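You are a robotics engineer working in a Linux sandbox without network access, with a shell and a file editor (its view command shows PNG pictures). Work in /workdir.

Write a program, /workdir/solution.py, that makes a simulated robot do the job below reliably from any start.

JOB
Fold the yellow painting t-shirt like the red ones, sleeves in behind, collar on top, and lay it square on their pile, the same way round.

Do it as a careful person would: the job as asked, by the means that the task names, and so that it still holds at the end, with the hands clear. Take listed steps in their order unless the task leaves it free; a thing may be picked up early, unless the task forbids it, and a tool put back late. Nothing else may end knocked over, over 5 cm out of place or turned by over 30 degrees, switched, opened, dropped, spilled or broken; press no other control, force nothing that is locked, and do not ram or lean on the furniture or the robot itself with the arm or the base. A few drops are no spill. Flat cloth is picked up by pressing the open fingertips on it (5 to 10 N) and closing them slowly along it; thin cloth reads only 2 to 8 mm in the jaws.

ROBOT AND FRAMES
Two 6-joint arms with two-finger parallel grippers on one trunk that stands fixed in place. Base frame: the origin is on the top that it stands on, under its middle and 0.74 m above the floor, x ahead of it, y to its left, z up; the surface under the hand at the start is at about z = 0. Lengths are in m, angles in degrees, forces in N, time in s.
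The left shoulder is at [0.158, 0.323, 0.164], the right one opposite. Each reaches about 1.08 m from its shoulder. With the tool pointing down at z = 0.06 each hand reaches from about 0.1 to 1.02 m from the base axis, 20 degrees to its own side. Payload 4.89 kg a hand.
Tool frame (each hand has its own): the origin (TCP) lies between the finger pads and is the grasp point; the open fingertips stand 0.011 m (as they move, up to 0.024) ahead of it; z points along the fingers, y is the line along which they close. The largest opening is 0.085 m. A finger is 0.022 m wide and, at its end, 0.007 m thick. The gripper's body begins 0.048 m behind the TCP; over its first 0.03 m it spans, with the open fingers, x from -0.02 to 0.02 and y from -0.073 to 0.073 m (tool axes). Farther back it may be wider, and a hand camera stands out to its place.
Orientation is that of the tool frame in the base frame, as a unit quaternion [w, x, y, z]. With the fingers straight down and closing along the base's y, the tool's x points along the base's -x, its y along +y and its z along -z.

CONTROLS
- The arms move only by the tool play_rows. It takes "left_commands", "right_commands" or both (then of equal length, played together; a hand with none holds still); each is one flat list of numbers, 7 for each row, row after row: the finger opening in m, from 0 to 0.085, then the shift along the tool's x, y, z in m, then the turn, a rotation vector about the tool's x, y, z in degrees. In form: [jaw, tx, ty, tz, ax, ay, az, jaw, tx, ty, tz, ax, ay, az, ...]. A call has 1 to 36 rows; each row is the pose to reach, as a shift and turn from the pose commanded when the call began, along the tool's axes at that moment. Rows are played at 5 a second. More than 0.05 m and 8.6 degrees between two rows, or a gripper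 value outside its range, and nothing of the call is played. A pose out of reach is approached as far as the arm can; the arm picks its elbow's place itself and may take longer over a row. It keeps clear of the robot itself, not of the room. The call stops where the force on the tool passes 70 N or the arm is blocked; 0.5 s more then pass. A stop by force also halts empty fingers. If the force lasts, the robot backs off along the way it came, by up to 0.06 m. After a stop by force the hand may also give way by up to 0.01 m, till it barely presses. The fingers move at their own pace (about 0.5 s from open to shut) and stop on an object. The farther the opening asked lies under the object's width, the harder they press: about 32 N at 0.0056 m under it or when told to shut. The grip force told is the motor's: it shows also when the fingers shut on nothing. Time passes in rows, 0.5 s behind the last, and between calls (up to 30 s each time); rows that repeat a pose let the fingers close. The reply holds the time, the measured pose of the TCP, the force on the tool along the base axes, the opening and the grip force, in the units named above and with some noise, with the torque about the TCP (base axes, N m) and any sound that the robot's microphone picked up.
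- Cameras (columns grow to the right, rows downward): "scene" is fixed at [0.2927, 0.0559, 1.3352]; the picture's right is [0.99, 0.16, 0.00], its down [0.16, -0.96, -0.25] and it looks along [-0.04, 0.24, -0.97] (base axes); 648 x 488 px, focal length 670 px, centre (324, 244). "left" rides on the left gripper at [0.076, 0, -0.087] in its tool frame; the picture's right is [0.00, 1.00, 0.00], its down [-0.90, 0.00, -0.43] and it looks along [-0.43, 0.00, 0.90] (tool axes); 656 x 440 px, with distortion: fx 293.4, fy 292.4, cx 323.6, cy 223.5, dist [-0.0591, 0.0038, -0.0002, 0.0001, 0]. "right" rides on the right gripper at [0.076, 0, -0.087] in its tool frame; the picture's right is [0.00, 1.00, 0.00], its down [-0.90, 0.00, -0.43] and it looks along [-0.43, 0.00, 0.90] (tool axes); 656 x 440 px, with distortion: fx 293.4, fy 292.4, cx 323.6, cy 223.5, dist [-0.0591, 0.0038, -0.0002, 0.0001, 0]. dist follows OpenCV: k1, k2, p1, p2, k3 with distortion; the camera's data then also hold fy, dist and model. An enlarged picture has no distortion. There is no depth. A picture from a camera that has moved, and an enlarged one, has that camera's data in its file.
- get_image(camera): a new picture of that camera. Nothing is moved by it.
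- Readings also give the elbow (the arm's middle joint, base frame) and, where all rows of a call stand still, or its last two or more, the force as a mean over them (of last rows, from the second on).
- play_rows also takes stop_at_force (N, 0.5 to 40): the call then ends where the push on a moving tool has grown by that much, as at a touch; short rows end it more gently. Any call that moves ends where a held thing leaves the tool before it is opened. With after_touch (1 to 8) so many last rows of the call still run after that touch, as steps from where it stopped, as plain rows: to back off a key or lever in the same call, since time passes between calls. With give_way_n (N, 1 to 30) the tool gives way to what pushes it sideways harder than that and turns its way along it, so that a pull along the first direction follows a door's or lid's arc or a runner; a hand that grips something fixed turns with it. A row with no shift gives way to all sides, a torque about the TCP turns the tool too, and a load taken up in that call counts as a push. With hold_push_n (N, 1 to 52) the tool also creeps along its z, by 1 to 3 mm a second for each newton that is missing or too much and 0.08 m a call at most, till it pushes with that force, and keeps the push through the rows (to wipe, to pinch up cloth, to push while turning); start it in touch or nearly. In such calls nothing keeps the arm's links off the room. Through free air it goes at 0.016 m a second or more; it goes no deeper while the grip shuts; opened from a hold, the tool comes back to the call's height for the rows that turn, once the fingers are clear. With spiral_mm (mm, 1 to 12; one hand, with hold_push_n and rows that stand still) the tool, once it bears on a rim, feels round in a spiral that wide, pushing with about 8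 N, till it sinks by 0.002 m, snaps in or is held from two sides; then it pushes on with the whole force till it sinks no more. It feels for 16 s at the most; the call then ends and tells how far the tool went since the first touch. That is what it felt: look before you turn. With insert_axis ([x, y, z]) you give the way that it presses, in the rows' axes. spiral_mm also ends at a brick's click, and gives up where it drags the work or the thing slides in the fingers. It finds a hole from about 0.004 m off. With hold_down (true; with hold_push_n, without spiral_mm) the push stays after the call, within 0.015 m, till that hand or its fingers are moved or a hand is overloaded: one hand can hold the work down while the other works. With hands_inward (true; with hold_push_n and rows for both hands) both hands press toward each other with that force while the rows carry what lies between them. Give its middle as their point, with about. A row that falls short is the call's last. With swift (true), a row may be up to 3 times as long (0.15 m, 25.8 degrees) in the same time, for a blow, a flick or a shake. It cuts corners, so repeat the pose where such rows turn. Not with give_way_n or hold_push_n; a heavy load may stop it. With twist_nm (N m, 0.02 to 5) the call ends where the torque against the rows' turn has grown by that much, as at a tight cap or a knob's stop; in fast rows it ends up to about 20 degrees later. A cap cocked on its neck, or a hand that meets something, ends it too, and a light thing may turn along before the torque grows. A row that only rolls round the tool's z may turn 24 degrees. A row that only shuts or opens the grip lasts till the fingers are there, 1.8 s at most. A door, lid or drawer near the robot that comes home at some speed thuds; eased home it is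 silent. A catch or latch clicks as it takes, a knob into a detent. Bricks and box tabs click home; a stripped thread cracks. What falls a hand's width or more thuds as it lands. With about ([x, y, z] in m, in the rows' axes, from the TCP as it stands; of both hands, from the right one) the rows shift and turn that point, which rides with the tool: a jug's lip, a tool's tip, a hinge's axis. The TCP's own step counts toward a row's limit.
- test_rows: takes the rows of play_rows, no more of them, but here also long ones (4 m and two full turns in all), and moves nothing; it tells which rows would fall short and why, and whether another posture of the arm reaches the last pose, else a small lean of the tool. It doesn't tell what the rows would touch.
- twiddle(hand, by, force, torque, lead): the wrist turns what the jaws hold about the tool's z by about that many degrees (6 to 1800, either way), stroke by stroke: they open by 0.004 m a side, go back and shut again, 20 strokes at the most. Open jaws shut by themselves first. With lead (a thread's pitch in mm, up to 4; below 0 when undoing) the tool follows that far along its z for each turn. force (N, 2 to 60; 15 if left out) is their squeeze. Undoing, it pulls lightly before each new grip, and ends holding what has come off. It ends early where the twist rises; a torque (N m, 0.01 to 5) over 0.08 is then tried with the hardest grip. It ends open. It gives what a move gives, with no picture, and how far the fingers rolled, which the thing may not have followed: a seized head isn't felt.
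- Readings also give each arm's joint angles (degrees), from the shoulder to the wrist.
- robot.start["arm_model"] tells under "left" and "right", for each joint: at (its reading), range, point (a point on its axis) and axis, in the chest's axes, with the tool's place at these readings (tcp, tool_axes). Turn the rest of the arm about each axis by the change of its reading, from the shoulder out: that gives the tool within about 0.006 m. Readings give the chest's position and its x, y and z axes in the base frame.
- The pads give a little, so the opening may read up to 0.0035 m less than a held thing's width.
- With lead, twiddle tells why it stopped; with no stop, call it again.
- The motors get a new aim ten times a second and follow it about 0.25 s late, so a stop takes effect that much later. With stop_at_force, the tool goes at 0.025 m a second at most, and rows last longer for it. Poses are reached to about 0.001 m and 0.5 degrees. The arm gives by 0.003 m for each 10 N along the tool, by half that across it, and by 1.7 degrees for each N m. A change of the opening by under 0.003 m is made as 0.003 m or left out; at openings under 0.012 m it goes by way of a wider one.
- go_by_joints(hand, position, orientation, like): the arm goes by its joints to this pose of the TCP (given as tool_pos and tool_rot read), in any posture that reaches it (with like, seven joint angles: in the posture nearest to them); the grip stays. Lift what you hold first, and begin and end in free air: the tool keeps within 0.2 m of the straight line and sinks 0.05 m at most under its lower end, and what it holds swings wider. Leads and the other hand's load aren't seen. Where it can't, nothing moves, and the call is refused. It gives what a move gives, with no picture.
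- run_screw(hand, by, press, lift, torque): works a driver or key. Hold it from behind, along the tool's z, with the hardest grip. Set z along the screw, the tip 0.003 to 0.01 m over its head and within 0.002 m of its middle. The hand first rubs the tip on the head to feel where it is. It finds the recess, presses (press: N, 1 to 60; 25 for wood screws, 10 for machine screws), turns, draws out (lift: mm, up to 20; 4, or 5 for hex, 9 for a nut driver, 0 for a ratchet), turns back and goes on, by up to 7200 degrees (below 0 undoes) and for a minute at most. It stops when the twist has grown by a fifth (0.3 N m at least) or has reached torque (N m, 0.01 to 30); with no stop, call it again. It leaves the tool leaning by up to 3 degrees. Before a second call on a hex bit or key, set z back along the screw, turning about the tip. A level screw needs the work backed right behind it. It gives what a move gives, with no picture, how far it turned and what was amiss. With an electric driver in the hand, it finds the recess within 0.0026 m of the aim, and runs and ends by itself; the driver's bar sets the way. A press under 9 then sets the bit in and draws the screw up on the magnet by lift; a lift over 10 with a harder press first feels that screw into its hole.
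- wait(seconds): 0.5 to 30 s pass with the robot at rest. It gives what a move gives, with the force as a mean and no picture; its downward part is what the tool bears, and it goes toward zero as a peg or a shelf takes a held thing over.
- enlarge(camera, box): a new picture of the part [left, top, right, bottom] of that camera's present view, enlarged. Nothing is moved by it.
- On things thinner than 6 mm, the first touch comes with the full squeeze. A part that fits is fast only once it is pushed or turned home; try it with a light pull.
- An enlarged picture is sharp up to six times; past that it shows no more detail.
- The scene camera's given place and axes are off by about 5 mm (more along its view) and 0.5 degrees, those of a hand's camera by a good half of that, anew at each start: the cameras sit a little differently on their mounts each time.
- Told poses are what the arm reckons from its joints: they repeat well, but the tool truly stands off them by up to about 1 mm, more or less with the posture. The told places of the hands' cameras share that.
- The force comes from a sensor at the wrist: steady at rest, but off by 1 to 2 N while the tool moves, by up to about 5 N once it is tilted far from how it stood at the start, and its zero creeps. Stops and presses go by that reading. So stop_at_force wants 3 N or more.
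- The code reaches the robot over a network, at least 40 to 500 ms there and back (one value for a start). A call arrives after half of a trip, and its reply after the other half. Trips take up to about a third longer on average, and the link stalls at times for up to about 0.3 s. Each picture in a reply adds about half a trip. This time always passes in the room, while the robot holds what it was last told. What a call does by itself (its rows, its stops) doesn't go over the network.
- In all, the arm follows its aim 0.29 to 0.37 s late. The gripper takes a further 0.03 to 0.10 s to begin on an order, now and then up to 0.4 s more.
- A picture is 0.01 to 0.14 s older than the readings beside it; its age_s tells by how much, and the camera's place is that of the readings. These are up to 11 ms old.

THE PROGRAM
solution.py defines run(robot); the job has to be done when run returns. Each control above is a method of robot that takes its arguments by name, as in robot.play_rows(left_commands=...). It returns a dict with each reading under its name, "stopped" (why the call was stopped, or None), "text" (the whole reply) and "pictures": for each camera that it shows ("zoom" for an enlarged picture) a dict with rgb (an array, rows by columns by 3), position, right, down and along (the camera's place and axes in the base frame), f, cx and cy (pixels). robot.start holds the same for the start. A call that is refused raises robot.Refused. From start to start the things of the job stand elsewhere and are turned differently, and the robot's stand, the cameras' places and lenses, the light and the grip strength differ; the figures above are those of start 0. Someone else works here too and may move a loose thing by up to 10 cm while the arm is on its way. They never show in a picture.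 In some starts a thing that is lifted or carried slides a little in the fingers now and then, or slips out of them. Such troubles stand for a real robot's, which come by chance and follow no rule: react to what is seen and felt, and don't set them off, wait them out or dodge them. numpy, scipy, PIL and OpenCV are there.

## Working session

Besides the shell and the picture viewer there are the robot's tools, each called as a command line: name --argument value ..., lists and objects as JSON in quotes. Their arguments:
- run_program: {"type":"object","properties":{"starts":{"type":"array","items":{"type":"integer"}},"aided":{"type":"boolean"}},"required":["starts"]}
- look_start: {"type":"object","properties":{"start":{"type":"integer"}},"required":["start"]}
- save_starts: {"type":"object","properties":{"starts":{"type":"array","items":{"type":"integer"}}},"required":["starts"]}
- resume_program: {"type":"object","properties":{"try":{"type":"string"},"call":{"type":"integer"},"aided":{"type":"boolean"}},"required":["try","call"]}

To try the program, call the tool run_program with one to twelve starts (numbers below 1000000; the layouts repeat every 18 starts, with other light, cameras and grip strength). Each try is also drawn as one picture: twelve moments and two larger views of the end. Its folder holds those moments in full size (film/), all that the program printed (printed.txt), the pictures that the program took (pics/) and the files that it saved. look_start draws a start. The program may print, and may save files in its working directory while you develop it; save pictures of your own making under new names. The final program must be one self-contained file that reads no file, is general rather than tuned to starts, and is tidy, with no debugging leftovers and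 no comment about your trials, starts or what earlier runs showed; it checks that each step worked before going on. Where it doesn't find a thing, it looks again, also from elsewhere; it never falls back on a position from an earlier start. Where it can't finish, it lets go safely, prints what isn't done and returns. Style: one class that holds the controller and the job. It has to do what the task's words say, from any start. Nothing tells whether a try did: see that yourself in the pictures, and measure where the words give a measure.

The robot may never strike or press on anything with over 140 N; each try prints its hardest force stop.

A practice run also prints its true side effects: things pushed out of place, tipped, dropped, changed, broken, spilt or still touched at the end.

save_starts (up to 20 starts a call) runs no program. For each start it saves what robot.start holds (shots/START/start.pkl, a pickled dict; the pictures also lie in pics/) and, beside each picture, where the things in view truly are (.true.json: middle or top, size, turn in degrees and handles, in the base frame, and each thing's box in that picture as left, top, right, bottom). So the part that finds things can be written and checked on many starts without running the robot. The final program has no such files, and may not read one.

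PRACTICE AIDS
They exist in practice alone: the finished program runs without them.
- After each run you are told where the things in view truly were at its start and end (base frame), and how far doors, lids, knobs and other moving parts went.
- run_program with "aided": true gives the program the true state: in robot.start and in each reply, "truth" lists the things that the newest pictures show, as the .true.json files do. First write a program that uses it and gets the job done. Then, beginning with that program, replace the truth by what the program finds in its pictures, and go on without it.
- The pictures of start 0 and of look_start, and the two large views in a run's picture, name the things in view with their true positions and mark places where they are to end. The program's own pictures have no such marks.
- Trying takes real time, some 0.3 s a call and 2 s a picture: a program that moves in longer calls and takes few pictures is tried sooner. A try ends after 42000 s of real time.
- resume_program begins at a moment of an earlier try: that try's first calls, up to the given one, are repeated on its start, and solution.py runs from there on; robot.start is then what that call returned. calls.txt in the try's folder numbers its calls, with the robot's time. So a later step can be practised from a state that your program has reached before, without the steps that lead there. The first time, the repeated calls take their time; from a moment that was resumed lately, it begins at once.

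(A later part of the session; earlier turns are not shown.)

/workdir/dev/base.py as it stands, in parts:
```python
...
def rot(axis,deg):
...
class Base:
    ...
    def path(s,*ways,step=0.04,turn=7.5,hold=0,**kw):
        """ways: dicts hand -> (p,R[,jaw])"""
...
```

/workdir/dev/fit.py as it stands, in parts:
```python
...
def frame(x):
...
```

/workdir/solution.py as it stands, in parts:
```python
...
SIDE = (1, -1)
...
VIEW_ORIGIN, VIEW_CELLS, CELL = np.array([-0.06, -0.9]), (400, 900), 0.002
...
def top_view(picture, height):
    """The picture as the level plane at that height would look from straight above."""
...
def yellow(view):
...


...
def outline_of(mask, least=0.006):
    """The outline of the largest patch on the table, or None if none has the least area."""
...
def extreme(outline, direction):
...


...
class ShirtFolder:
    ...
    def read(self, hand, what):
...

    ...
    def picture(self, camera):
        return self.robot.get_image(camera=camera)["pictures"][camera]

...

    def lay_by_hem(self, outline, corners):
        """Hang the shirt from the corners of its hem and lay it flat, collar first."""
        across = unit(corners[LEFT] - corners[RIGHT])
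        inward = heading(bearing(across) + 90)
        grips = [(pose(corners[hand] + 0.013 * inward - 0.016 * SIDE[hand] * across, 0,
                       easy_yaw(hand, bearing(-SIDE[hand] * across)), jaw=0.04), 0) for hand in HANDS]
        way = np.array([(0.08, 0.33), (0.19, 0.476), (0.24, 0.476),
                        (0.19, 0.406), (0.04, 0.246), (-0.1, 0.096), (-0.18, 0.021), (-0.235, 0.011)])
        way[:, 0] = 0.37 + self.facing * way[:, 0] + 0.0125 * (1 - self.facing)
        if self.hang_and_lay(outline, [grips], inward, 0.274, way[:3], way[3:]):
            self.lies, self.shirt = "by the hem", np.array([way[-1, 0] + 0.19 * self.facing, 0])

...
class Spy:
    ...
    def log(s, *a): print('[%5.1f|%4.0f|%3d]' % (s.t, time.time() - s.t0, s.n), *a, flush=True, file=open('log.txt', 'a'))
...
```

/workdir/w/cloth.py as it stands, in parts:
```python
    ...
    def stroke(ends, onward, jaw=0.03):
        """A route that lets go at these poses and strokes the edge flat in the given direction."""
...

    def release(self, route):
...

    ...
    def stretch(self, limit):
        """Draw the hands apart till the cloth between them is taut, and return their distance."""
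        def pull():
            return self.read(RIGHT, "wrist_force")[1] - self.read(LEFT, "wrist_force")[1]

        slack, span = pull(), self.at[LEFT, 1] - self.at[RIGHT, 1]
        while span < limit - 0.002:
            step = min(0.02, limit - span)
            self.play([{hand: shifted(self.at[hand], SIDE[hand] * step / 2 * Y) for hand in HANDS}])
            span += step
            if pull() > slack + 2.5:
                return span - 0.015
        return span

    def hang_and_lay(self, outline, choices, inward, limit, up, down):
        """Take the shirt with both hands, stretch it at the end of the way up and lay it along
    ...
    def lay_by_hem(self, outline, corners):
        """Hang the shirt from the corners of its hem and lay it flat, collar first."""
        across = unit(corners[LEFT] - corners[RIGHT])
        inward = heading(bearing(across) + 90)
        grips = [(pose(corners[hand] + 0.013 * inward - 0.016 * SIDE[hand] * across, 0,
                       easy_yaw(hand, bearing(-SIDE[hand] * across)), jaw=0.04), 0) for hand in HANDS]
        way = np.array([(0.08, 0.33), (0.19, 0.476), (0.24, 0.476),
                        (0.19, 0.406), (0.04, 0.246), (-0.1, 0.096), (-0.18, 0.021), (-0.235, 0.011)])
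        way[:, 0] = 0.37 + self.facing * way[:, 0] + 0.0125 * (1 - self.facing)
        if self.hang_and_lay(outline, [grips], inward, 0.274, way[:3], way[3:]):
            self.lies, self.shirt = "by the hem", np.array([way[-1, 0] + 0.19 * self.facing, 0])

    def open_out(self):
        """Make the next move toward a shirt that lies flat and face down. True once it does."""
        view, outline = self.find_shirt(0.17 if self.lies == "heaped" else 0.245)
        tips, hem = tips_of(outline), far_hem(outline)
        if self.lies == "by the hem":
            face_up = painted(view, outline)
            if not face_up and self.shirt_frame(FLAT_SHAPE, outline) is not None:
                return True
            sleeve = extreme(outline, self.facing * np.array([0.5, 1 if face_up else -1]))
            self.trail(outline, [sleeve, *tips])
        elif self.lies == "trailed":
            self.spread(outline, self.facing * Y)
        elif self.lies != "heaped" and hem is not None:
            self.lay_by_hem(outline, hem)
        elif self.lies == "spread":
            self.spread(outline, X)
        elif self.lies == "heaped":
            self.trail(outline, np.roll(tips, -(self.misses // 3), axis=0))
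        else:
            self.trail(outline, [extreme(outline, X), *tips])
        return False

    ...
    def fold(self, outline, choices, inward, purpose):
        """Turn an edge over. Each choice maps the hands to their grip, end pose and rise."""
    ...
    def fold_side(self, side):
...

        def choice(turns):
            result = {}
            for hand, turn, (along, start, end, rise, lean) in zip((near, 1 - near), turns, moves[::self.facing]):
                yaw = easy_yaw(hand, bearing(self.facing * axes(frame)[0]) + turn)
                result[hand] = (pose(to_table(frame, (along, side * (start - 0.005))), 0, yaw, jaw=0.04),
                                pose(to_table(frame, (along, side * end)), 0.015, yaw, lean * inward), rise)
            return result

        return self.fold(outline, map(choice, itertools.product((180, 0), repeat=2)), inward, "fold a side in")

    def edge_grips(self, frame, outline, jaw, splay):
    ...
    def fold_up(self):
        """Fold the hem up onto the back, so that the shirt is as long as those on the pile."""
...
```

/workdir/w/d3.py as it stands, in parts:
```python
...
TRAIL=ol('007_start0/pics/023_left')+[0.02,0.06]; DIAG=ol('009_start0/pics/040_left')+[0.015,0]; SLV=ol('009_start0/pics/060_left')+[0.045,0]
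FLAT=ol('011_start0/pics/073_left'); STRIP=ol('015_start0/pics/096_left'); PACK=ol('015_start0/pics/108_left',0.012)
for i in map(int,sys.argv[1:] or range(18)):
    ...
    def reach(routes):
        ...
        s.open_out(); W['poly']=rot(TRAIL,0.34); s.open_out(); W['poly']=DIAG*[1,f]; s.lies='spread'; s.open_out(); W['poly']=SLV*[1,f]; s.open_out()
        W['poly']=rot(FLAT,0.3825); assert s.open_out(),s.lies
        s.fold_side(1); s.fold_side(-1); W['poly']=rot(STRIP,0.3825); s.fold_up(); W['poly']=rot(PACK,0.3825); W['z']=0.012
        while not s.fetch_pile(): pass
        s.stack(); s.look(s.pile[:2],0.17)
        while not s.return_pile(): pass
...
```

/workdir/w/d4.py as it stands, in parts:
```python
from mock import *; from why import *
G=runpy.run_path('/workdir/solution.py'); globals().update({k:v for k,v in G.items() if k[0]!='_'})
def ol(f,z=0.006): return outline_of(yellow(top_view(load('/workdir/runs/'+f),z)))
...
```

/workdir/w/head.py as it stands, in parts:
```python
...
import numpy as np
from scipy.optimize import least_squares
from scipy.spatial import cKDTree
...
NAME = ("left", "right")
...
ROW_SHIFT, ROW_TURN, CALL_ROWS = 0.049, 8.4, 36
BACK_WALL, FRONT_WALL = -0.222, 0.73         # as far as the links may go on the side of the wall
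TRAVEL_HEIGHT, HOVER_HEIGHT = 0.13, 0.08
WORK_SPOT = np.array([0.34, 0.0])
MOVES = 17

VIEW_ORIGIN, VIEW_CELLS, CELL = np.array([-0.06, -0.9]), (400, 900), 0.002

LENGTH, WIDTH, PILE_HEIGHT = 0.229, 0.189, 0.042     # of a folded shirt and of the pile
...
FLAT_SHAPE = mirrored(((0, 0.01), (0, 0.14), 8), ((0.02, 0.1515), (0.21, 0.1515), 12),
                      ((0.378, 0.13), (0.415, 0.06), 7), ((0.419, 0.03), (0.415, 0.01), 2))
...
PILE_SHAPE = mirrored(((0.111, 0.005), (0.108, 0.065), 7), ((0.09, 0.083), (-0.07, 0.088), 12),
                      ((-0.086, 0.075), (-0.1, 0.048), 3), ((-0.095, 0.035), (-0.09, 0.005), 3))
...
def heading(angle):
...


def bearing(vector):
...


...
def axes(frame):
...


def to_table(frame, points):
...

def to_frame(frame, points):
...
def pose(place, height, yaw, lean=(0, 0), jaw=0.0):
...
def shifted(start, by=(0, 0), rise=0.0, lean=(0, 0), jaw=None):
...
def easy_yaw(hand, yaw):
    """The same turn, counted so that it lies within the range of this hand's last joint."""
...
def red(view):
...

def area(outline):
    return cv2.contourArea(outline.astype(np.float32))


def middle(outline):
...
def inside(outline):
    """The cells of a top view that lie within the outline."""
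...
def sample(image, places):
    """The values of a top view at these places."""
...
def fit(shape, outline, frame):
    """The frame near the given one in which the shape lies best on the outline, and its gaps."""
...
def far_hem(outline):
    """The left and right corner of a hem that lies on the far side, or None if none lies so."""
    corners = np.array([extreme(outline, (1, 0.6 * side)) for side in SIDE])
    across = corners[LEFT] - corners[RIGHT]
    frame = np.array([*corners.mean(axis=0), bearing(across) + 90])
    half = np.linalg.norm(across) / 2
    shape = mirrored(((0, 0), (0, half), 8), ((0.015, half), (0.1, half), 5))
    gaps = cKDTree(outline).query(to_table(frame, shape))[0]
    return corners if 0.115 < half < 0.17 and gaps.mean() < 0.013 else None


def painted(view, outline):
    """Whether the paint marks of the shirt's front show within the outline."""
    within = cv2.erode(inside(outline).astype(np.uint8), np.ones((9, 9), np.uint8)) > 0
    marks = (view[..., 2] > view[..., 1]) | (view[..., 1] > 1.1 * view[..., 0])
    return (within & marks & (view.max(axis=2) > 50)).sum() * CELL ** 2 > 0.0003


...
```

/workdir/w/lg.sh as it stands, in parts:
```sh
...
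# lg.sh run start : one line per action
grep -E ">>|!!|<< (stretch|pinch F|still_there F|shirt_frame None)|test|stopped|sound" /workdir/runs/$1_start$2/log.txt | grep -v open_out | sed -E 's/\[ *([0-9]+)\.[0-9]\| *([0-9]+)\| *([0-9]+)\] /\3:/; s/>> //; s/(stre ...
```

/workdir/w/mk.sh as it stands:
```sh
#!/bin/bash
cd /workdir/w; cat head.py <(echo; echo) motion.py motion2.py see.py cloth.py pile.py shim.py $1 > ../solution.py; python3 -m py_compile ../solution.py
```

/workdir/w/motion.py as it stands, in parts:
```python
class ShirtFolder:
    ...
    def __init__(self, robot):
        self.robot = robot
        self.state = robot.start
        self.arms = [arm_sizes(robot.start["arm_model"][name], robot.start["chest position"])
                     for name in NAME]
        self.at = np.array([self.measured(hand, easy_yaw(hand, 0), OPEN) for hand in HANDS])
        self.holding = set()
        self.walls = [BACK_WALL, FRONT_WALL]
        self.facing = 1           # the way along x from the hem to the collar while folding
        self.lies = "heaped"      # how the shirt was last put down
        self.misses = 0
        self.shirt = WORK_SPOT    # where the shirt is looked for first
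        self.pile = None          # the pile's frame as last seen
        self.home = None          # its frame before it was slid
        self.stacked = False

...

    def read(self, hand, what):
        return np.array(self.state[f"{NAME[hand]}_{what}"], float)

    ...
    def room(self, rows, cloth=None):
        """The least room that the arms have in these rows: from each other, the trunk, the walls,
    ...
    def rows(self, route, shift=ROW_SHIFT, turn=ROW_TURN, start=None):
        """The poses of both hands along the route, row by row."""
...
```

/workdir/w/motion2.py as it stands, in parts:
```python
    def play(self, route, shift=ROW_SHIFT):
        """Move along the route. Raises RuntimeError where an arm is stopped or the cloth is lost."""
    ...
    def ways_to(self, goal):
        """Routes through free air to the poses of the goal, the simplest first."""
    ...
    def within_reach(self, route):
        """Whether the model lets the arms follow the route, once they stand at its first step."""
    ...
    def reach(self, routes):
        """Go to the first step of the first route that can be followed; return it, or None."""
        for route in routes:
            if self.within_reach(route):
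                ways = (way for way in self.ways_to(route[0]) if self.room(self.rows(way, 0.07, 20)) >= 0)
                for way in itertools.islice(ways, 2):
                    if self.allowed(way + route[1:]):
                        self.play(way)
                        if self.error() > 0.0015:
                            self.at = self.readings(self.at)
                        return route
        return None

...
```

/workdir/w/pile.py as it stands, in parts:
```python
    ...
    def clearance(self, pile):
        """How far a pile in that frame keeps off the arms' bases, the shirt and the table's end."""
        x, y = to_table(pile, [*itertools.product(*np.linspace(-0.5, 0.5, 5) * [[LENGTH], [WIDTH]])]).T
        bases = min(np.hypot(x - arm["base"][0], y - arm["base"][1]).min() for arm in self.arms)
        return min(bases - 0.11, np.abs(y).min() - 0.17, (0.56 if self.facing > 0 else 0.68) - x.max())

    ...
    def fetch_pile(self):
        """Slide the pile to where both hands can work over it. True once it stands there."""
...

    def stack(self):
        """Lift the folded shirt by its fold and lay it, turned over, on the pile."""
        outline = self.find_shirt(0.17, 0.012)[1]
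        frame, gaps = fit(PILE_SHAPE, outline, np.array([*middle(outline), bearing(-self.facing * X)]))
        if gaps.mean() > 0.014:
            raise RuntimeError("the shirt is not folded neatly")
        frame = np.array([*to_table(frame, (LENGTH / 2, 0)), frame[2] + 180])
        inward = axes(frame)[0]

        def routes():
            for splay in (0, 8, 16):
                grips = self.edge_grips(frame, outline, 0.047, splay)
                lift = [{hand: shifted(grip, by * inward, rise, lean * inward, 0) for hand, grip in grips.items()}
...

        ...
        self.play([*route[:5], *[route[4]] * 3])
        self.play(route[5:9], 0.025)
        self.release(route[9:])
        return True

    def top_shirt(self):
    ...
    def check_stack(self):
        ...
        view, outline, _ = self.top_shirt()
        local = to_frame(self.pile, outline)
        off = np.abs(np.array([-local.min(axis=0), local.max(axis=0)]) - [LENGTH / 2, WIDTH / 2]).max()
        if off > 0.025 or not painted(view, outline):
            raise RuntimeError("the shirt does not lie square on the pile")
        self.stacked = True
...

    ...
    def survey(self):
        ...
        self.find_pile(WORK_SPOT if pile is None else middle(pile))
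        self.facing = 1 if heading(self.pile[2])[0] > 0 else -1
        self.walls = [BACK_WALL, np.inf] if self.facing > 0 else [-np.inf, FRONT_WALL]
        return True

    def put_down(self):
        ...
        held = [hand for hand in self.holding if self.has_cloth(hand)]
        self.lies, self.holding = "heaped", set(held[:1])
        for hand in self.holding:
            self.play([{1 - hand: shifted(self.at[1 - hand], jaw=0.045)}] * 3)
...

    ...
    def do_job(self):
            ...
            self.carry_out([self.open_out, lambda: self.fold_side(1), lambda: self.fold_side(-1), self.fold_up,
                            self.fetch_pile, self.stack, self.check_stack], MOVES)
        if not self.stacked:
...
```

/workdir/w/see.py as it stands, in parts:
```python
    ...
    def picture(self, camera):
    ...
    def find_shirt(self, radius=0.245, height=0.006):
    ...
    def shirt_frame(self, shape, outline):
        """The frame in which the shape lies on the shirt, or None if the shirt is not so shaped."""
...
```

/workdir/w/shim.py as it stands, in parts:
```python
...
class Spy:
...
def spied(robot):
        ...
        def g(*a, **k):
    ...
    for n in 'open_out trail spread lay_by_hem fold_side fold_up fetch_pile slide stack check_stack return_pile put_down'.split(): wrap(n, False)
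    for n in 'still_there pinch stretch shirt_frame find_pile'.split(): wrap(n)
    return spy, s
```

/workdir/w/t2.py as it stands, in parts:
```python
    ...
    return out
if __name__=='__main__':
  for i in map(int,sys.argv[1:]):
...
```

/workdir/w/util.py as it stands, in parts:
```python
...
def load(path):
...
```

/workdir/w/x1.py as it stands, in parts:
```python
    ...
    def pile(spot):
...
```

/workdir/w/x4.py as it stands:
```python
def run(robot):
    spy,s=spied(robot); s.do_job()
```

View /tmp/m.png

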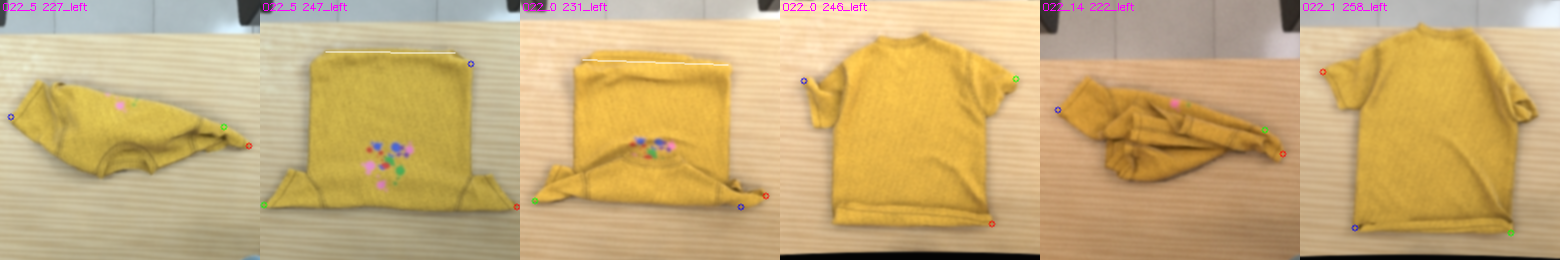

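```bash
cd /workdir/w && cat > h1.py <<'E'
import sys,runpy,re,glob,ast; from util import *
G=runpy.run_path('/workdir/solution.py'); globals().update({k:v for k,v in G.items() if k[0]!='_'})
def looks(run):
    """(picture path, own corners, next action) for each picture"""
    L=open(run+'/log.txt').read().split('\n'); P=sorted(p[:-4] for p in glob.glob(run+'/pics/*.png') if '/000_' not in p); k=0; out=[]; own=None
    for i,l in enumerate(L):
        if 'get_image' in l:
            m=re.search(r'own (\[\[.*\]\]) neck',L[i+1]); own=np.array(ast.literal_eval(m[1])) if m else own
            nxt=next((x for x in L[i+1:i+5] if '>>' in x or '<<' in x),'')
            out.append((P[k],own,nxt.split('] ',1)[-1])); k+=1
    return out
if __name__=='__main__':
  ims=[]
  for run in sorted(glob.glob('/workdir/runs/022_*')):
    for p,own,nxt in looks(run):
        if 'lay_by_hem' not in nxt: continue
        v=top_view(load(p),0.006); o=outline_of(yellow(v)); T=own[:2,:2][np.argsort(-own[:2,1])]
        print(p[14:].replace('/pics',''),*[(1000*(np.array([extreme(o,(1,k*s)) for s in SIDE])-T)*[[1,1],[1,-1]]).round().astype(int).tolist() for k in (0.6,1.2,2)],round(np.linalg.norm(T[0]-T[1]),3))
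        im=np.clip(v,0,255).astype(np.uint8)[:,:,::-1].copy(); c=T.mean(0); im=cv2.resize(im,None,fx=2,fy=2,interpolation=cv2.INTER_CUBIC); px=lambda p:tuple(int(round(a)) for a in (2*(p-VIEW_ORIGIN)/CELL+0.5)[::-1])
        for t in T: cv2.circle(im,px(t),2,(255,0,0),-1)
        for s in SIDE: cv2.circle(im,px(extreme(o,(1,1.2*s))),2,(0,0,255),-1)
        ims.append(cv2.getRectSubPix(im,(380,130),px(c-[0.02,0]))[::-1,::-1])
  while len(ims)%4: ims.append(0*ims[0])
  cv2.imwrite('/tmp/m.png',np.vstack([np.hstack(ims[i:i+4]) for i in range(0,len(ims),4)]))
E
python3 h1.py
```

```text
022_start0/062_left [[20, 8], [5, 0]] [[16, 12], [3, 2]] [[16, 12], [3, 2]] 0.286
022_start0/146_left [[2, -8], [2, -4]] [[-2, -4], [0, -2]] [[-2, -4], [-4, 0]] 0.306
022_start0/231_left [[4, 3], [6, -3]] [[-14, 19], [2, 1]] [[-14, 19], [-2, 3]] 0.29
022_start1/066_left [[11, -4], [4, 5]] [[-17, 30], [4, 5]] [[-251, 150], [4, 5]] 0.267
022_start1/157_left [[-1, 4], [-7, -8]] [[-3, 6], [-7, -8]] [[-3, 6], [-11, -6]] 0.314
022_start1/243_left [[-4, 1], [-1, 4]] [[-4, 1], [-5, 8]] [[-4, 1], [-5, 8]] 0.297
022_start11/066_left [[5, -1], [5, 5]] [[1, 3], [5, 5]] [[1, 3], [-285, 155]] 0.299
022_start14/062_left [[0, 2], [-3, -10]] [[-2, 4], [-5, -8]] [[-2, 4], [-5, -8]] 0.304
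022_start14/141_left [[-7, -2], [-7, -6]] [[-9, 0], [-9, -4]] [[-9, 0], [-9, -4]] 0.324
022_start14/196_left [[-7, 2], [-3, -7]] [[-9, 4], [-7, -3]] [[-9, 4], [-7, -3]] 0.316
022_start3/063_left [[-5, -6], [19, -1]] [[-5, -6], [-3, 25]] [[-5, -6], [-261, 157]] 0.298
022_start5/072_left [[13, 5], [6, -6]] [[-9, 25], [4, -4]] [[-273, 157], [4, -4]] 0.282
022_start5/200_left [[-5, -4], [5, 8]] [[-5, -4], [3, 10]] [[-5, -4], [-1, 12]] 0.296
022_start5/247_left [[17, 6], [20, -28]] [[-7, 34], [-2, 4]] [[-7, 34], [-2, 4]] 0.28
```

View /tmp/m.png

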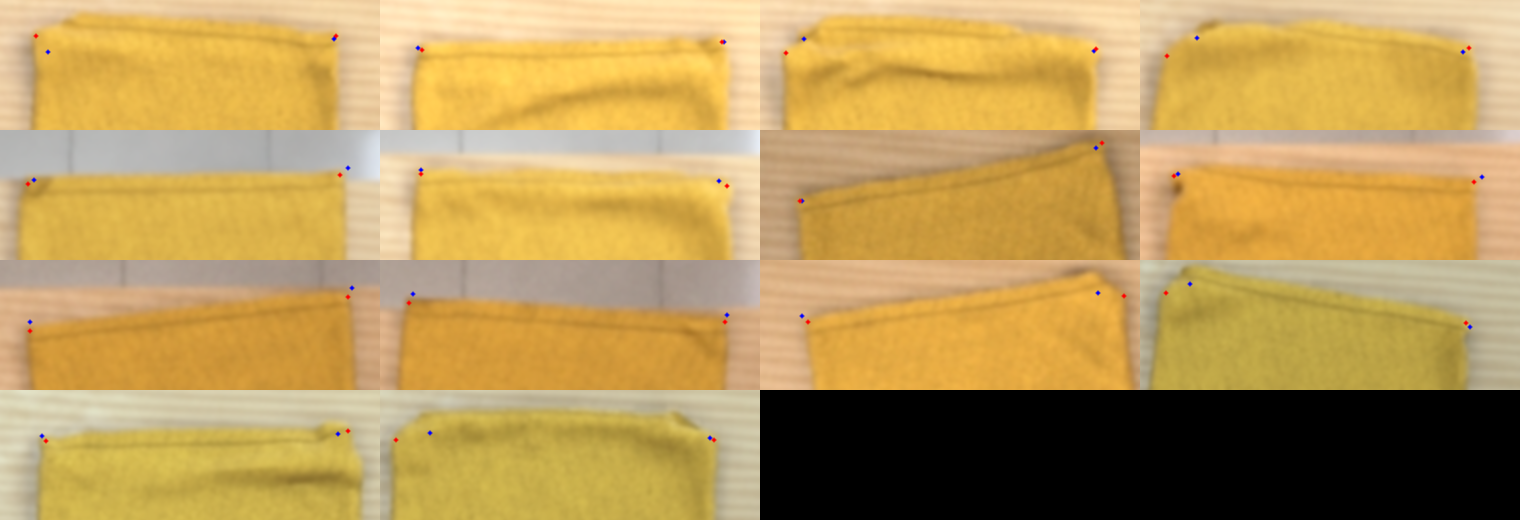

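```bash
cd /workdir/w && python3 - <<'E'
import re
def sub(f,a,b):
    s=open(f).read(); assert s.count(a)==1,(f,a,s.count(a)); open(f,'w').write(s.replace(a,b))
sub('head.py','BACK_WALL, FRONT_WALL = -0.222, 0.73         # as far as the links may go on the side of the wall\n','TABLE_DEPTH = 0.794                          # from the wall to the open edge\n')
sub('head.py','(400, 900), 0.002','(450, 900), 0.002')
sub('head.py','''def area(outline):''','''def far_edge(views):
    """The x at which the wooden top ends ahead, where its warm colour drops along a whole line."""
    drops = 0
    for view in views:
        warmth, lit = np.log(view[..., 0] / view[..., 2]), view.min(axis=2) > 30
        drops += np.clip(np.where(lit[:-4] & lit[4:], warmth[:-4] - warmth[4:], 0), 0, 0.3).sum(axis=1)
    x = VIEW_ORIGIN[0] + CELL * np.arange(2, VIEW_CELLS[0] - 2)
    return x[np.argmax(drops * (x > 0.45))]


def area(outline):''')
sub('head.py','''    corners = np.array([extreme(outline, (1, 0.6 * side)) for side in SIDE])
''','''    far = outline[outline[:, 0] > outline[:, 0].max() - 0.14]
    corners = np.array([extreme(far, (1, 0.6 * side)) + extreme(far, (1, 1.2 * side)) for side in SIDE]) / 2
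''')
sub('motion.py','''        self.walls = [BACK_WALL, FRONT_WALL]
''','''        self.edge = far_edge(top_view(robot.start["pictures"][name], 0) for name in NAME)
        self.walls = [-np.inf, np.inf]
''')
sub('motion2.py','''        for route in routes:
            if self.within_reach(route):
                ways = (way for way in self.ways_to(route[0]) if self.room(self.rows(way, 0.07, 20)) >= 0)
''','''        least = np.clip(self.room(self.at[None]) - 0.005, -0.03, 0)
        for route in routes:
            if self.within_reach(route):
                ways = (way for way in self.ways_to(route[0]) if self.room(self.rows(way, 0.07, 20)) >= least)
''')
sub('cloth.py','''            step = min(0.02, limit - span)
''','''            step = min(limit / 24, limit - span)
''')
sub('cloth.py','return span - 0.015','return span - limit / 32')
sub('cloth.py','''        way = np.array([(0.08, 0.33), (0.19, 0.476), (0.24, 0.476),
                        (0.19, 0.406), (0.04, 0.246), (-0.1, 0.096), (-0.18, 0.021), (-0.235, 0.011)])
        way[:, 0] = 0.37 + self.facing * way[:, 0] + 0.0125 * (1 - self.facing)
        if self.hang_and_lay(outline, [grips], inward, 0.274, way[:3], way[3:]):
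            self.lies, self.shirt = "by the hem", np.array([way[-1, 0] + 0.19 * self.facing, 0])
''','''        end = max(0.15, self.edge - 0.405) if self.facing > 0 else self.edge - 0.1
        way = [(end + self.facing * x, height) for x, height in (
            (0.315, 0.33), (0.425, 0.476), (0.475, 0.476), (0.425, 0.406), (0.275, 0.246), (0.135, 0.096),
            (0.055, 0.021), (0, 0.011))]
        if self.hang_and_lay(outline, [grips], inward, 0.284, way[:3], way[3:]):
            self.lies, self.shirt = "by the hem", np.array([end + 0.185 * self.facing, 0])
''')
sub('cloth.py','''        if self.lies == "by the hem":
            face_up = painted(view, outline)
            if not face_up and self.shirt_frame(FLAT_SHAPE, outline) is not None:
''','''        if self.lies in ("by the hem", "askew"):
            face_up = painted(view, outline)
            if self.lies != "askew" and not face_up and self.shirt_frame(FLAT_SHAPE, outline) is not None:
''')
sub('cloth.py','''        def choice(turns):
            result = {}
            for hand, turn, (along, start, end, rise, lean) in zip((near, 1 - near), turns, moves[::self.facing]):
                yaw = easy_yaw(hand, bearing(self.facing * axes(frame)[0]) + turn)
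                result[hand] = (pose(to_table(frame, (along, side * (start - 0.005))), 0, yaw, jaw=0.04),
                                pose(to_table(frame, (along, side * end)), 0.015, yaw, lean * inward), rise)
            return result

        return self.fold(outline, map(choice, itertools.product((180, 0), repeat=2)), inward, "fold a side in")
''','''        ahead = self.facing * axes(frame)[0]

        def choice(splay, *turns):
            result = {}
            for hand, turn, move in zip((near, 1 - near), turns, moves[::self.facing]):
                along, start, end, rise, lean = move
                yaw, apart = easy_yaw(hand, bearing(ahead) + turn), splay * (hand != near) * ahead
                result[hand] = (pose(to_table(frame, (along, side * (start - 0.005))), 0, yaw, apart, 0.04),
                                pose(to_table(frame, (along, side * end)), 0.015, yaw, apart + lean * inward), rise)
            return result

        choices = itertools.starmap(choice, itertools.product((0, 12, 24), (180, 0), (180, 0)))
        return self.fold(outline, choices, inward, "fold a side in")
''')
sub('pile.py','(0.56 if self.facing > 0 else 0.68) - x.max())','self.edge - (0.012 if self.facing > 0 else 0.05) - x.max())')
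sub('pile.py','''        self.facing = 1 if heading(self.pile[2])[0] > 0 else -1
        self.walls = [BACK_WALL, np.inf] if self.facing > 0 else [-np.inf, FRONT_WALL]
''','''        self.facing = 1 if heading(self.pile[2])[0] > 0 else -1
        self.walls = [self.edge - TABLE_DEPTH, np.inf] if self.facing > 0 else [-np.inf, self.edge]
''')
sub('pile.py','''        self.lies, self.holding = "heaped", set(held[:1])
''','''        self.lies = "askew" if self.lies in ("by the hem", "askew") else "heaped"
        self.holding = set(held[:1])
''')
E
grep -n "BACK_WALL\|FRONT_WALL" *.py | grep -v "^x[0-3]" | cut -c1-140; python3 - <<'E'
import sys; sys.path.insert(0,'/workdir/w')
from util import *
print(start(0)['pictures'].keys())
E
```

```text
d1.py:14:    s.find_pile(pile[:2]); s.facing=1 if heading(pile[2])[0]>0 else -1; s.walls=[BACK_WALL,9] if s.facing>0 else [-9,FRONT_WALL]; s
d2.py:11:    s=ShirtFolder(Mock(i,[])); s.facing=1 if heading(pile[2])[0]>0 else -1; s.walls=[BACK_WALL,9] if s.facing>0 else [-9,FRONT_WALL
d3.py:13:    s.find_pile(W['pile'][:2]); f=s.facing=1 if heading(s.pile[2])[0]>0 else -1; s.walls=[BACK_WALL,9] if f>0 else [-9,FRONT_WALL];
d4.py:5:    o=ol('022_start%d/pics/%s_left'%(st,f)); s=ShirtFolder(Mock(st,[((215,165,50),0.006,o)])); s.walls=[BACK_WALL,9]; s.shirt=middle
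d5.py:5:    s.facing=1 if heading(pile[2])[0]>0 else -1; s.walls=[BACK_WALL,9] if s.facing>0 else [-9,FRONT_WALL]
t2.py:22:    s.walls=[BACK_WALL,9] if facing>0 else [-9,FRONT_WALL]
t7.py:29:    s.walls=[BACK_WALL,9] if facing>0 else [-9,FRONT_WALL]
t8.py:3:pile=np.array([0.269,-0.588,-178]); s.walls=[-9,FRONT_WALL]
dict_keys(['scene', 'right', 'left'])
```

```bash
cd /workdir/w && python3 - <<'E'
import re
def sub(f,a,b):
    s=open(f).read(); assert s.count(a)==1,(f,a,s.count(a)); open(f,'w').write(s.replace(a,b))
sub('motion.py','''        self.edge = far_edge(top_view(robot.start["pictures"][name], 0) for name in NAME)
        self.walls = [-np.inf, np.inf]
        self.facing = 1           # the way along x from the hem to the collar while folding
''','''        self.edge = far_edge(top_view(picture, 0) for picture in robot.start["pictures"].values())
        self.facing = 1 if self.edge < 0.65 else -1      # the way along x from the wall across the table
''')
sub('motion.py','''    def read(self, hand, what):''','''    @property
    def walls(self):
        """The least and the greatest x that the arms may reach."""
        return (self.edge - TABLE_DEPTH, np.inf) if self.facing > 0 else (-np.inf, self.edge)

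    def read(self, hand, what):''')
sub('pile.py','''        self.walls = [self.edge - TABLE_DEPTH, np.inf] if self.facing > 0 else [-np.inf, self.edge]
''','')
sub('head.py','from scipy.optimize','from scipy.ndimage import distance_transform_edt\nfrom scipy.optimize')
sub('head.py','''def painted(view, outline):''','''def overhang(outline, frame):
    """How far the outline reaches past the four sides of a folded shirt in that frame."""
    local = to_frame(frame, outline)
    return np.array([-local.min(axis=0), local.max(axis=0)]) - [LENGTH / 2, WIDTH / 2]


def sticking_out(outline):
    """How far any narrow part of the outline stands out from its body."""
    core = distance_transform_edt(inside(outline)) * CELL > 0.02
    return sample(distance_transform_edt(~core), outline).max() * CELL - 0.02


def painted(view, outline):''')
sub('pile.py','''        """Lift the folded shirt by its fold and lay it, turned over, on the pile."""
        outline = self.find_shirt(0.17, 0.012)[1]
''','''        """Lift the folded shirt by its fold and lay it, turned over, on the pile."""
        if not self.fetch_pile():
            return False
        outline = self.find_shirt(0.17, 0.012)[1]
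''')
sub('pile.py','''        self.play(route[5:9], 0.025)
        self.release(route[9:])
        return True
''','''        if self.pile_moved():
            back = {hand: shifted(lifted, -0.02 * inward, -0.05) for hand, lifted in route[0].items()}
            self.play([*route[3::-1], back])
            self.release(self.stroke(back, -inward))
            return False
        self.play(route[5:9], 0.025)
        self.release(route[9:])
        return True
''')
sub('pile.py','''    def stack(self):''','''    def pile_moved(self):
        """Whether a hand's camera shows red well outside the place where the pile was last seen."""
        outlines = [outline_of(red(top_view(self.picture(name), 0.025)), 0.002) for name in NAME]
        return any(overhang(outline, self.pile).max() > 0.02 for outline in outlines if outline is not None)

    def stack(self):''')
sub('pile.py','''        local = to_frame(self.pile, outline)
        off = np.abs(np.array([-local.min(axis=0), local.max(axis=0)]) - [LENGTH / 2, WIDTH / 2]).max()
        if off > 0.025 or not painted(view, outline):
''','''        sides, with_pile = (overhang(o, self.pile) for o in (outline, outline_of(yellow(view) | red(view))))
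        if np.abs([*sides, sides.sum(axis=0), *with_pile]).max() > 0.024 or not painted(view, outline):
''')
sub('pile.py','''                            self.fetch_pile, self.stack, self.check_stack], MOVES)''','''                            self.stack, self.check_stack], MOVES)''')
sub('shim.py',"'still_there pinch","'pile_moved still_there pinch")
sub('d3.py',"f=s.facing=1 if heading(s.pile[2])[0]>0 else -1; s.walls=[BACK_WALL,9] if f>0 else [-9,FRONT_WALL];","f=s.facing; out.append('edge %.3f %d'%(s.edge,f));")
sub('d3.py',"W['poly']=rot(FLAT,0.3825);","dx=X*((max(0.15,s.edge-0.405)-0.145) if f>0 else 0); W['poly']=rot(FLAT,0.3825)+dx;")
sub('d3.py',"rot(STRIP,0.3825); s.fold_up(); W['poly']=rot(PACK,0.3825)","rot(STRIP,0.3825)+dx; s.fold_up(); W['poly']=rot(PACK,0.3825)+dx")
sub('d3.py',"""        while not s.fetch_pile(): pass
        s.stack(); s.look""","""        while not s.stack(): pass
        s.look""")
E
./mk.sh x4.py; nproc; time (seq 0 17 | OMP_NUM_THREADS=1 xargs -P4 -n1 python3 d3.py | sort -n | cut -c1-330)
cat > h2.py <<'E'
from h1 import *
for f,z in (('022_start3/pics/137_left',0.012),('022_start11/pics/146_left',0.012),('015_start0/pics/108_left',0.012),('022_start3/pics/153_right',0.054),('022_start11/pics/160_right',0.054)):
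    v=top_view(load('/workdir/runs/'+f),z); o=outline_of(yellow(v)); print(f,round(sticking_out(o),4))
for f,fr in (('022_start3/pics/153_right',None),('022_start11/pics/160_right',[0.506,-0.358,217])):
    v=top_view(load('/workdir/runs/'+f),0.054); o=outline_of(yellow(v))
    if fr is None:
        l=[x for x in open('/workdir/runs/022_start3/log.txt') if 'find_pile' in x][-1]; fr=list(map(float,l.split('find_pile [')[1].replace(']','').split()))
    print(overhang(o,np.array(fr)).round(3).tolist(),overhang(outline_of(yellow(v)|red(v)),np.array(fr)).round(3).tolist(),fr,fit(PILE_SHAPE,o,np.array(fr,float))[0])
E
python3 h2.py
```

```text
2
0 189 5.1 edge 0.572 1 | L-25/30 | L-102/0 R31/0 | L-157/0 R52/10 | L-97/0 R82/0 | L-179/18 R180/0 | R179/18 L-180/0 | L-87/0 R92/0 | L-86/0 R93/0
1 190 4.7 edge 0.520 1 | L-75/35 | L-102/0 R31/0 | L-157/0 R52/0 | L-97/0 R82/0 | L-179/4 R180/0 | R180/1 L-179/0 | L-87/0 R92/0 | L-87/0 R92/0
2 190 4.9 edge 0.572 1 | L-79/0 | L-102/0 R31/0 | L-157/0 R52/10 | L-97/0 R82/0 | L-179/18 R180/0 | R179/18 L-180/0 | L-87/0 R92/0 | L-86/0 R93/0
3 226 14.5 edge 0.726 -1 | R136/0 | L-147/0 R75/0 | L-52/0 R152/0 | L-82/0 R97/0 | R180/0 L0/0 | L-179/0 R0/0 | L-87/0 R92/0 | slide [  0.38  -0.39 158.24] | L-86/0 R93/0 | slide [  0.35  -0.59 182.24] | slide [  0.27  -0.59 182.24]
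4 189 4.3 edge 0.574 1 | L-63/20 | L-102/0 R31/0 | L-157/0 R52/12 | L-97/0 R82/0 | L-179/18 R180/0 | R179/18 L-180/0 | L-87/0 R92/0 | L-86/0 R93/0
5 213 6.1 edge 0.566 1 | L-34/20 | L-102/0 R31/0 | L-157/0 R52/10 | L-97/0 R82/0 | L-179/18 R180/0 | R179/17 L-180/0 | L-87/0 R92/0 | slide [0.32 0.38 3.81] | L-86/0 R93/0 | slide [0.29 0.46 3.81]
6 190 4.0 edge 0.568 1 | L-59/28 | L-102/0 R31/0 | L-157/0 R52/10 | L-97/0 R82/0 | L-179/18 R180/0 | R179/17 L-180/0 | L-87/0 R92/0 | L-86/0 R93/0
7 217 22.3 edge 0.728 -1 | R140/0 | L-147/0 R75/0 | L-52/0 R152/0 | L-82/0 R97/0 | R180/0 L0/0 | L-179/0 R0/0 | L-87/0 R92/0 | slide [  0.5   -0.35 227.14] | L-85/0 R94/0 | slide [  0.25  -0.63 203.14]
8 189 4.0 edge 0.568 1 | L-39/19 | L-102/0 R31/0 | L-157/0 R52/10 | L-97/0 R82/0 | L-179/18 R180/0 | R179/17 L-180/0 | L-87/0 R92/0 | L-86/0 R93/0
9 190 3.1 edge 0.568 1 | L-58/5 | L-102/0 R31/0 | L-157/0 R52/10 | L-97/0 R82/0 | L-179/18 R180/0 | R179/17 L-180/0 | L-87/0 R92/0 | L-86/0 R93/0
10 189 4.6 edge 0.520 1 | L-60/35 | L-102/0 R31/0 | L-157/0 R52/0 | L-97/0 R82/0 | L-179/4 R180/0 | R180/1 L-179/0 | L-87/0 R92/0 | L-87/0 R92/0
11 211 21.7 edge 0.734 -1 | R-41/0 | L-147/0 R75/0 | L-52/0 R152/0 | L-82/0 R97/0 | R180/0 L0/0 | L-179/0 R180/0 | L-87/0 R92/0 | slide [  0.47  -0.36 220.32] | L-86/0 R93/0 | slide [  0.24  -0.68 208.32]
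12 188 4.9 edge 0.518 1 | L-51/20 | L-102/0 R31/0 | L-157/0 R52/0 | L-97/0 R82/0 | L-179/1 R180/0 | R180/1 L-179/0 | L-87/0 R92/0 | L-87/0 R92/0
13 214 10.7 edge 0.566 1 | L-73/0 | L-102/0 R31/0 | L-157/0 R52/10 | L-97/0 R82/0 | L-179/18 R180/0 | R179/17 L-180/0 | L-87/0 R92/0 | slide [ 0.32  0.46 18.01] | L-86/0 R93/0 | slide [ 0.29  0.5  18.01]
14 188 4.0 edge 0.522 1 | L-35/35 | L-102/0 R31/0 | L-157/0 R52/0 | L-97/0 R82/0 | L-179/4 R180/0 | R180/4 L-179/0 | L-87/0 R92/0 | L-87/0 R92/0
15 215 7.2 edge 0.570 1 | L-59/35 | L-102/0 R31/0 | L-157/0 R52/10 | L-97/0 R82/0 | L-179/18 R180/0 | R179/17 L-180/0 | L-87/0 R92/0 | slide [ 0.38  0.49 20.88] | L-86/0 R93/0 | slide [ 0.37  0.61 32.88]
16 189 4.1 edge 0.570 1 | L-33/28 | L-102/0 R31/0 | L-157/0 R52/10 | L-97/0 R82/0 | L-179/18 R180/0 | R179/17 L-180/0 | L-87/0 R92/0 | L-86/0 R93/0
17 182 4.8 edge 0.520 1 | L-76/22 | L-102/0 R31/0 | L-157/0 R52/0 | L-97/0 R82/0 | L-179/4 R180/0 | R180/1 L-179/0 | L-87/0 R92/0 | L-87/0 R92/0 | ERROR the arms find no way to look at the table
022_start3/pics/137_left 0.0056
022_start11/pics/146_left 0.0056
015_start0/pics/108_left 0.0069
022_start3/pics/153_right 0.04
022_start11/pics/160_right 0.0041
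[[-0.007, 0.002], [0.017, 0.013]] [[-0.007, 0.002], [0.017, 0.013]] [0.366, -0.384, 160.625] [  0.372  -0.382 159.597]
[[0.006, 0.016], [0.0, 0.019]] [[0.006, 0.016], [0.0, 0.019]] [0.506, -0.358, 217] [  0.519  -0.377 217.123]
real	0m43.577s
user	1m17.739s
sys	0m6.799s
```

```bash
cd /workdir/w && cat > h3.py <<'E'
# side folds: before/after with grips; usage h3.py run:start ...
from h1 import *
def frame_of(o,f,shape):
    return fit(shape,o,np.array([extreme(o,-f*X)[0],middle(o)[1],bearing(f*X)]))[0]
def crop(v,fr,pts=()):
    a,b=np.meshgrid(np.arange(0.45,-0.03,-0.00125),np.arange(0.26,-0.26,-0.00125),indexing='ij'); P=(to_table(fr,np.dstack([a,b]))-VIEW_ORIGIN)/CELL
    im=np.clip(cv2.remap(v,P[...,1].astype(np.float32),P[...,0].astype(np.float32),cv2.INTER_CUBIC),0,255).astype(np.uint8)[:,:,::-1].copy()
    px=lambda p:(int((0.26-p[1])/0.00125),int((0.45-p[0])/0.00125))
    for y in(-0.0945,0.0945): cv2.line(im,px((0.45,y)),px((-0.03,y)),(255,255,255),1)
    for p,c in pts: cv2.circle(im,px(to_frame(fr,np.array(p))),3,c,-1)
    return im
if __name__=='__main__':
  rows=[]
  for a in sys.argv[1:]:
    run='/workdir/runs/%s_start%s'%tuple(a.split(':')); f=-1 if int(a.split(':')[1])%18 in(3,7,11) else 1
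    K=looks(run); L=open(run+'/log.txt').read().split('\n'); gi=[i for i,l in enumerate(L) if 'get_image' in l]; seq=[]
    for k,i in enumerate(gi):
        act=next((l for l in L[i::-1] if '>>' in l),''); act=act.split('>> ')[-1].split(' ')[0]
        if act in('fold_side','fold_up','fetch_pile','stack') and 'still_there' not in K[k][2] and 'find_pile' not in K[k][2] and 'pile_moved' not in ''.join(L[i:i+6]):
            pts=[]; nxt=L[i:gi[k+2] if k+2<len(gi) else None]; j=next((n for n,l in enumerate(nxt) if 'pinch True' in l),None)
            if j is not None and act.startswith('fold'):
                for l,c in((nxt[j-1],(0,0,255)),(nxt[j+1],(255,0,0))): pts+=[(list(map(float,m.split()))[:2],c) for m in re.findall(r'[lr]\[([-0-9. ]+)\]',l)]
            seq.append((act,K[k][0],pts))
    ims=[]; fr=None
    for act,p,pts in seq[:4]:
        v=top_view(load(p),0.008); o=outline_of(yellow(v))
        if fr is None: fr=frame_of(o,f,FLAT_SHAPE)
        l=to_frame(fr,o); w=lambda x:[round(float(g(l[abs(l[:,0]-x)<0.01,1])),3) for g in(np.max,np.min)] if (abs(l[:,0]-x)<0.01).any() else None
        print(a,act,'x',l[:,0].min().round(3),l[:,0].max().round(3),'hem',w(0.03),'mid',w(0.2),'.3',w(0.3),'.36',w(0.36),[to_frame(fr,np.array(q)).round(3).tolist() for q,c in pts])
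        ims.append(crop(v,fr,pts)); cv2.putText(ims[-1],a,(2,14),0,0.5,(255,0,255),1)
    if ims: rows.append(np.hstack(ims+[0*ims[0]]*(4-len(ims))))
  im=np.vstack(rows); cv2.imwrite('/tmp/m.png',im if len(rows)<4 else cv2.resize(im,None,fx=0.7,fy=0.7,interpolation=cv2.INTER_AREA))
E
python3 h3.py 022:3 022:11; ls ../runs/015_start0/pics/*.png | tail -8; V=1 python3 d3.py 17 | cut -c1-300 | tail -8
```

```text
022:3 fold_side x -0.008 0.426 hem [0.165, -0.157] mid [0.157, -0.161] .3 [0.188, -0.209] .36 [0.181, -0.181] [[0.022, 0.152], [0.303, 0.174], [0.022, 0.049], [0.304, 0.032]]
022:3 fold_side x -0.013 0.423 hem [0.101, -0.145] mid [0.103, -0.155] .3 [0.101, -0.201] .36 [0.103, -0.175] [[0.279, -0.187], [0.018, -0.132], [0.282, -0.001], [0.019, -0.047]]
022:3 fold_up x -0.017 0.42 hem [0.093, -0.085] mid [0.099, -0.087] .3 [0.101, -0.091] .36 [0.101, -0.096] [[-0.002, -0.064], [-0.004, 0.073], [0.381, -0.065], [0.384, 0.071]]
022:3 stack x 0.187 0.412 hem None mid [0.097, -0.095] .3 [0.101, -0.093] .36 [0.101, -0.096] []
022:11 fold_side x -0.006 0.432 hem [0.166, -0.153] mid [0.162, -0.158] .3 [0.19, -0.215] .36 [0.191, -0.173] [[0.019, 0.155], [0.305, 0.178], [0.024, 0.049], [0.311, 0.056]]
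022:11 fold_side x -0.011 0.43 hem [0.093, -0.143] mid [0.108, -0.15] .3 [0.111, -0.212] .36 [0.114, -0.169] [[0.293, -0.194], [0.016, -0.129], [0.3, 0.004], [0.02, -0.037]]
022:11 fold_up x -0.012 0.428 hem [0.087, -0.089] mid [0.106, -0.098] .3 [0.111, -0.103] .36 [0.114, -0.11] [[0.003, -0.067], [0.001, 0.067], [0.389, -0.073], [0.392, 0.062]]
../runs/015_start0/pics/075_left.png
../runs/015_start0/pics/096_left.png
../runs/015_start0/pics/097_zoom.png
../runs/015_start0/pics/108_left.png
../runs/015_start0/pics/109_zoom.png
17 182 4.8 edge 0.520 1 | L-76/22 | L-102/0 R31/0 | L-157/0 R52/0 | L-97/0 R82/0 | L-179/4 R180/0 | R180/1 L-179/0 | L-87/0 R92/0 | L-87/0 R92/0 | ERROR the arms find no way to look at the table
```

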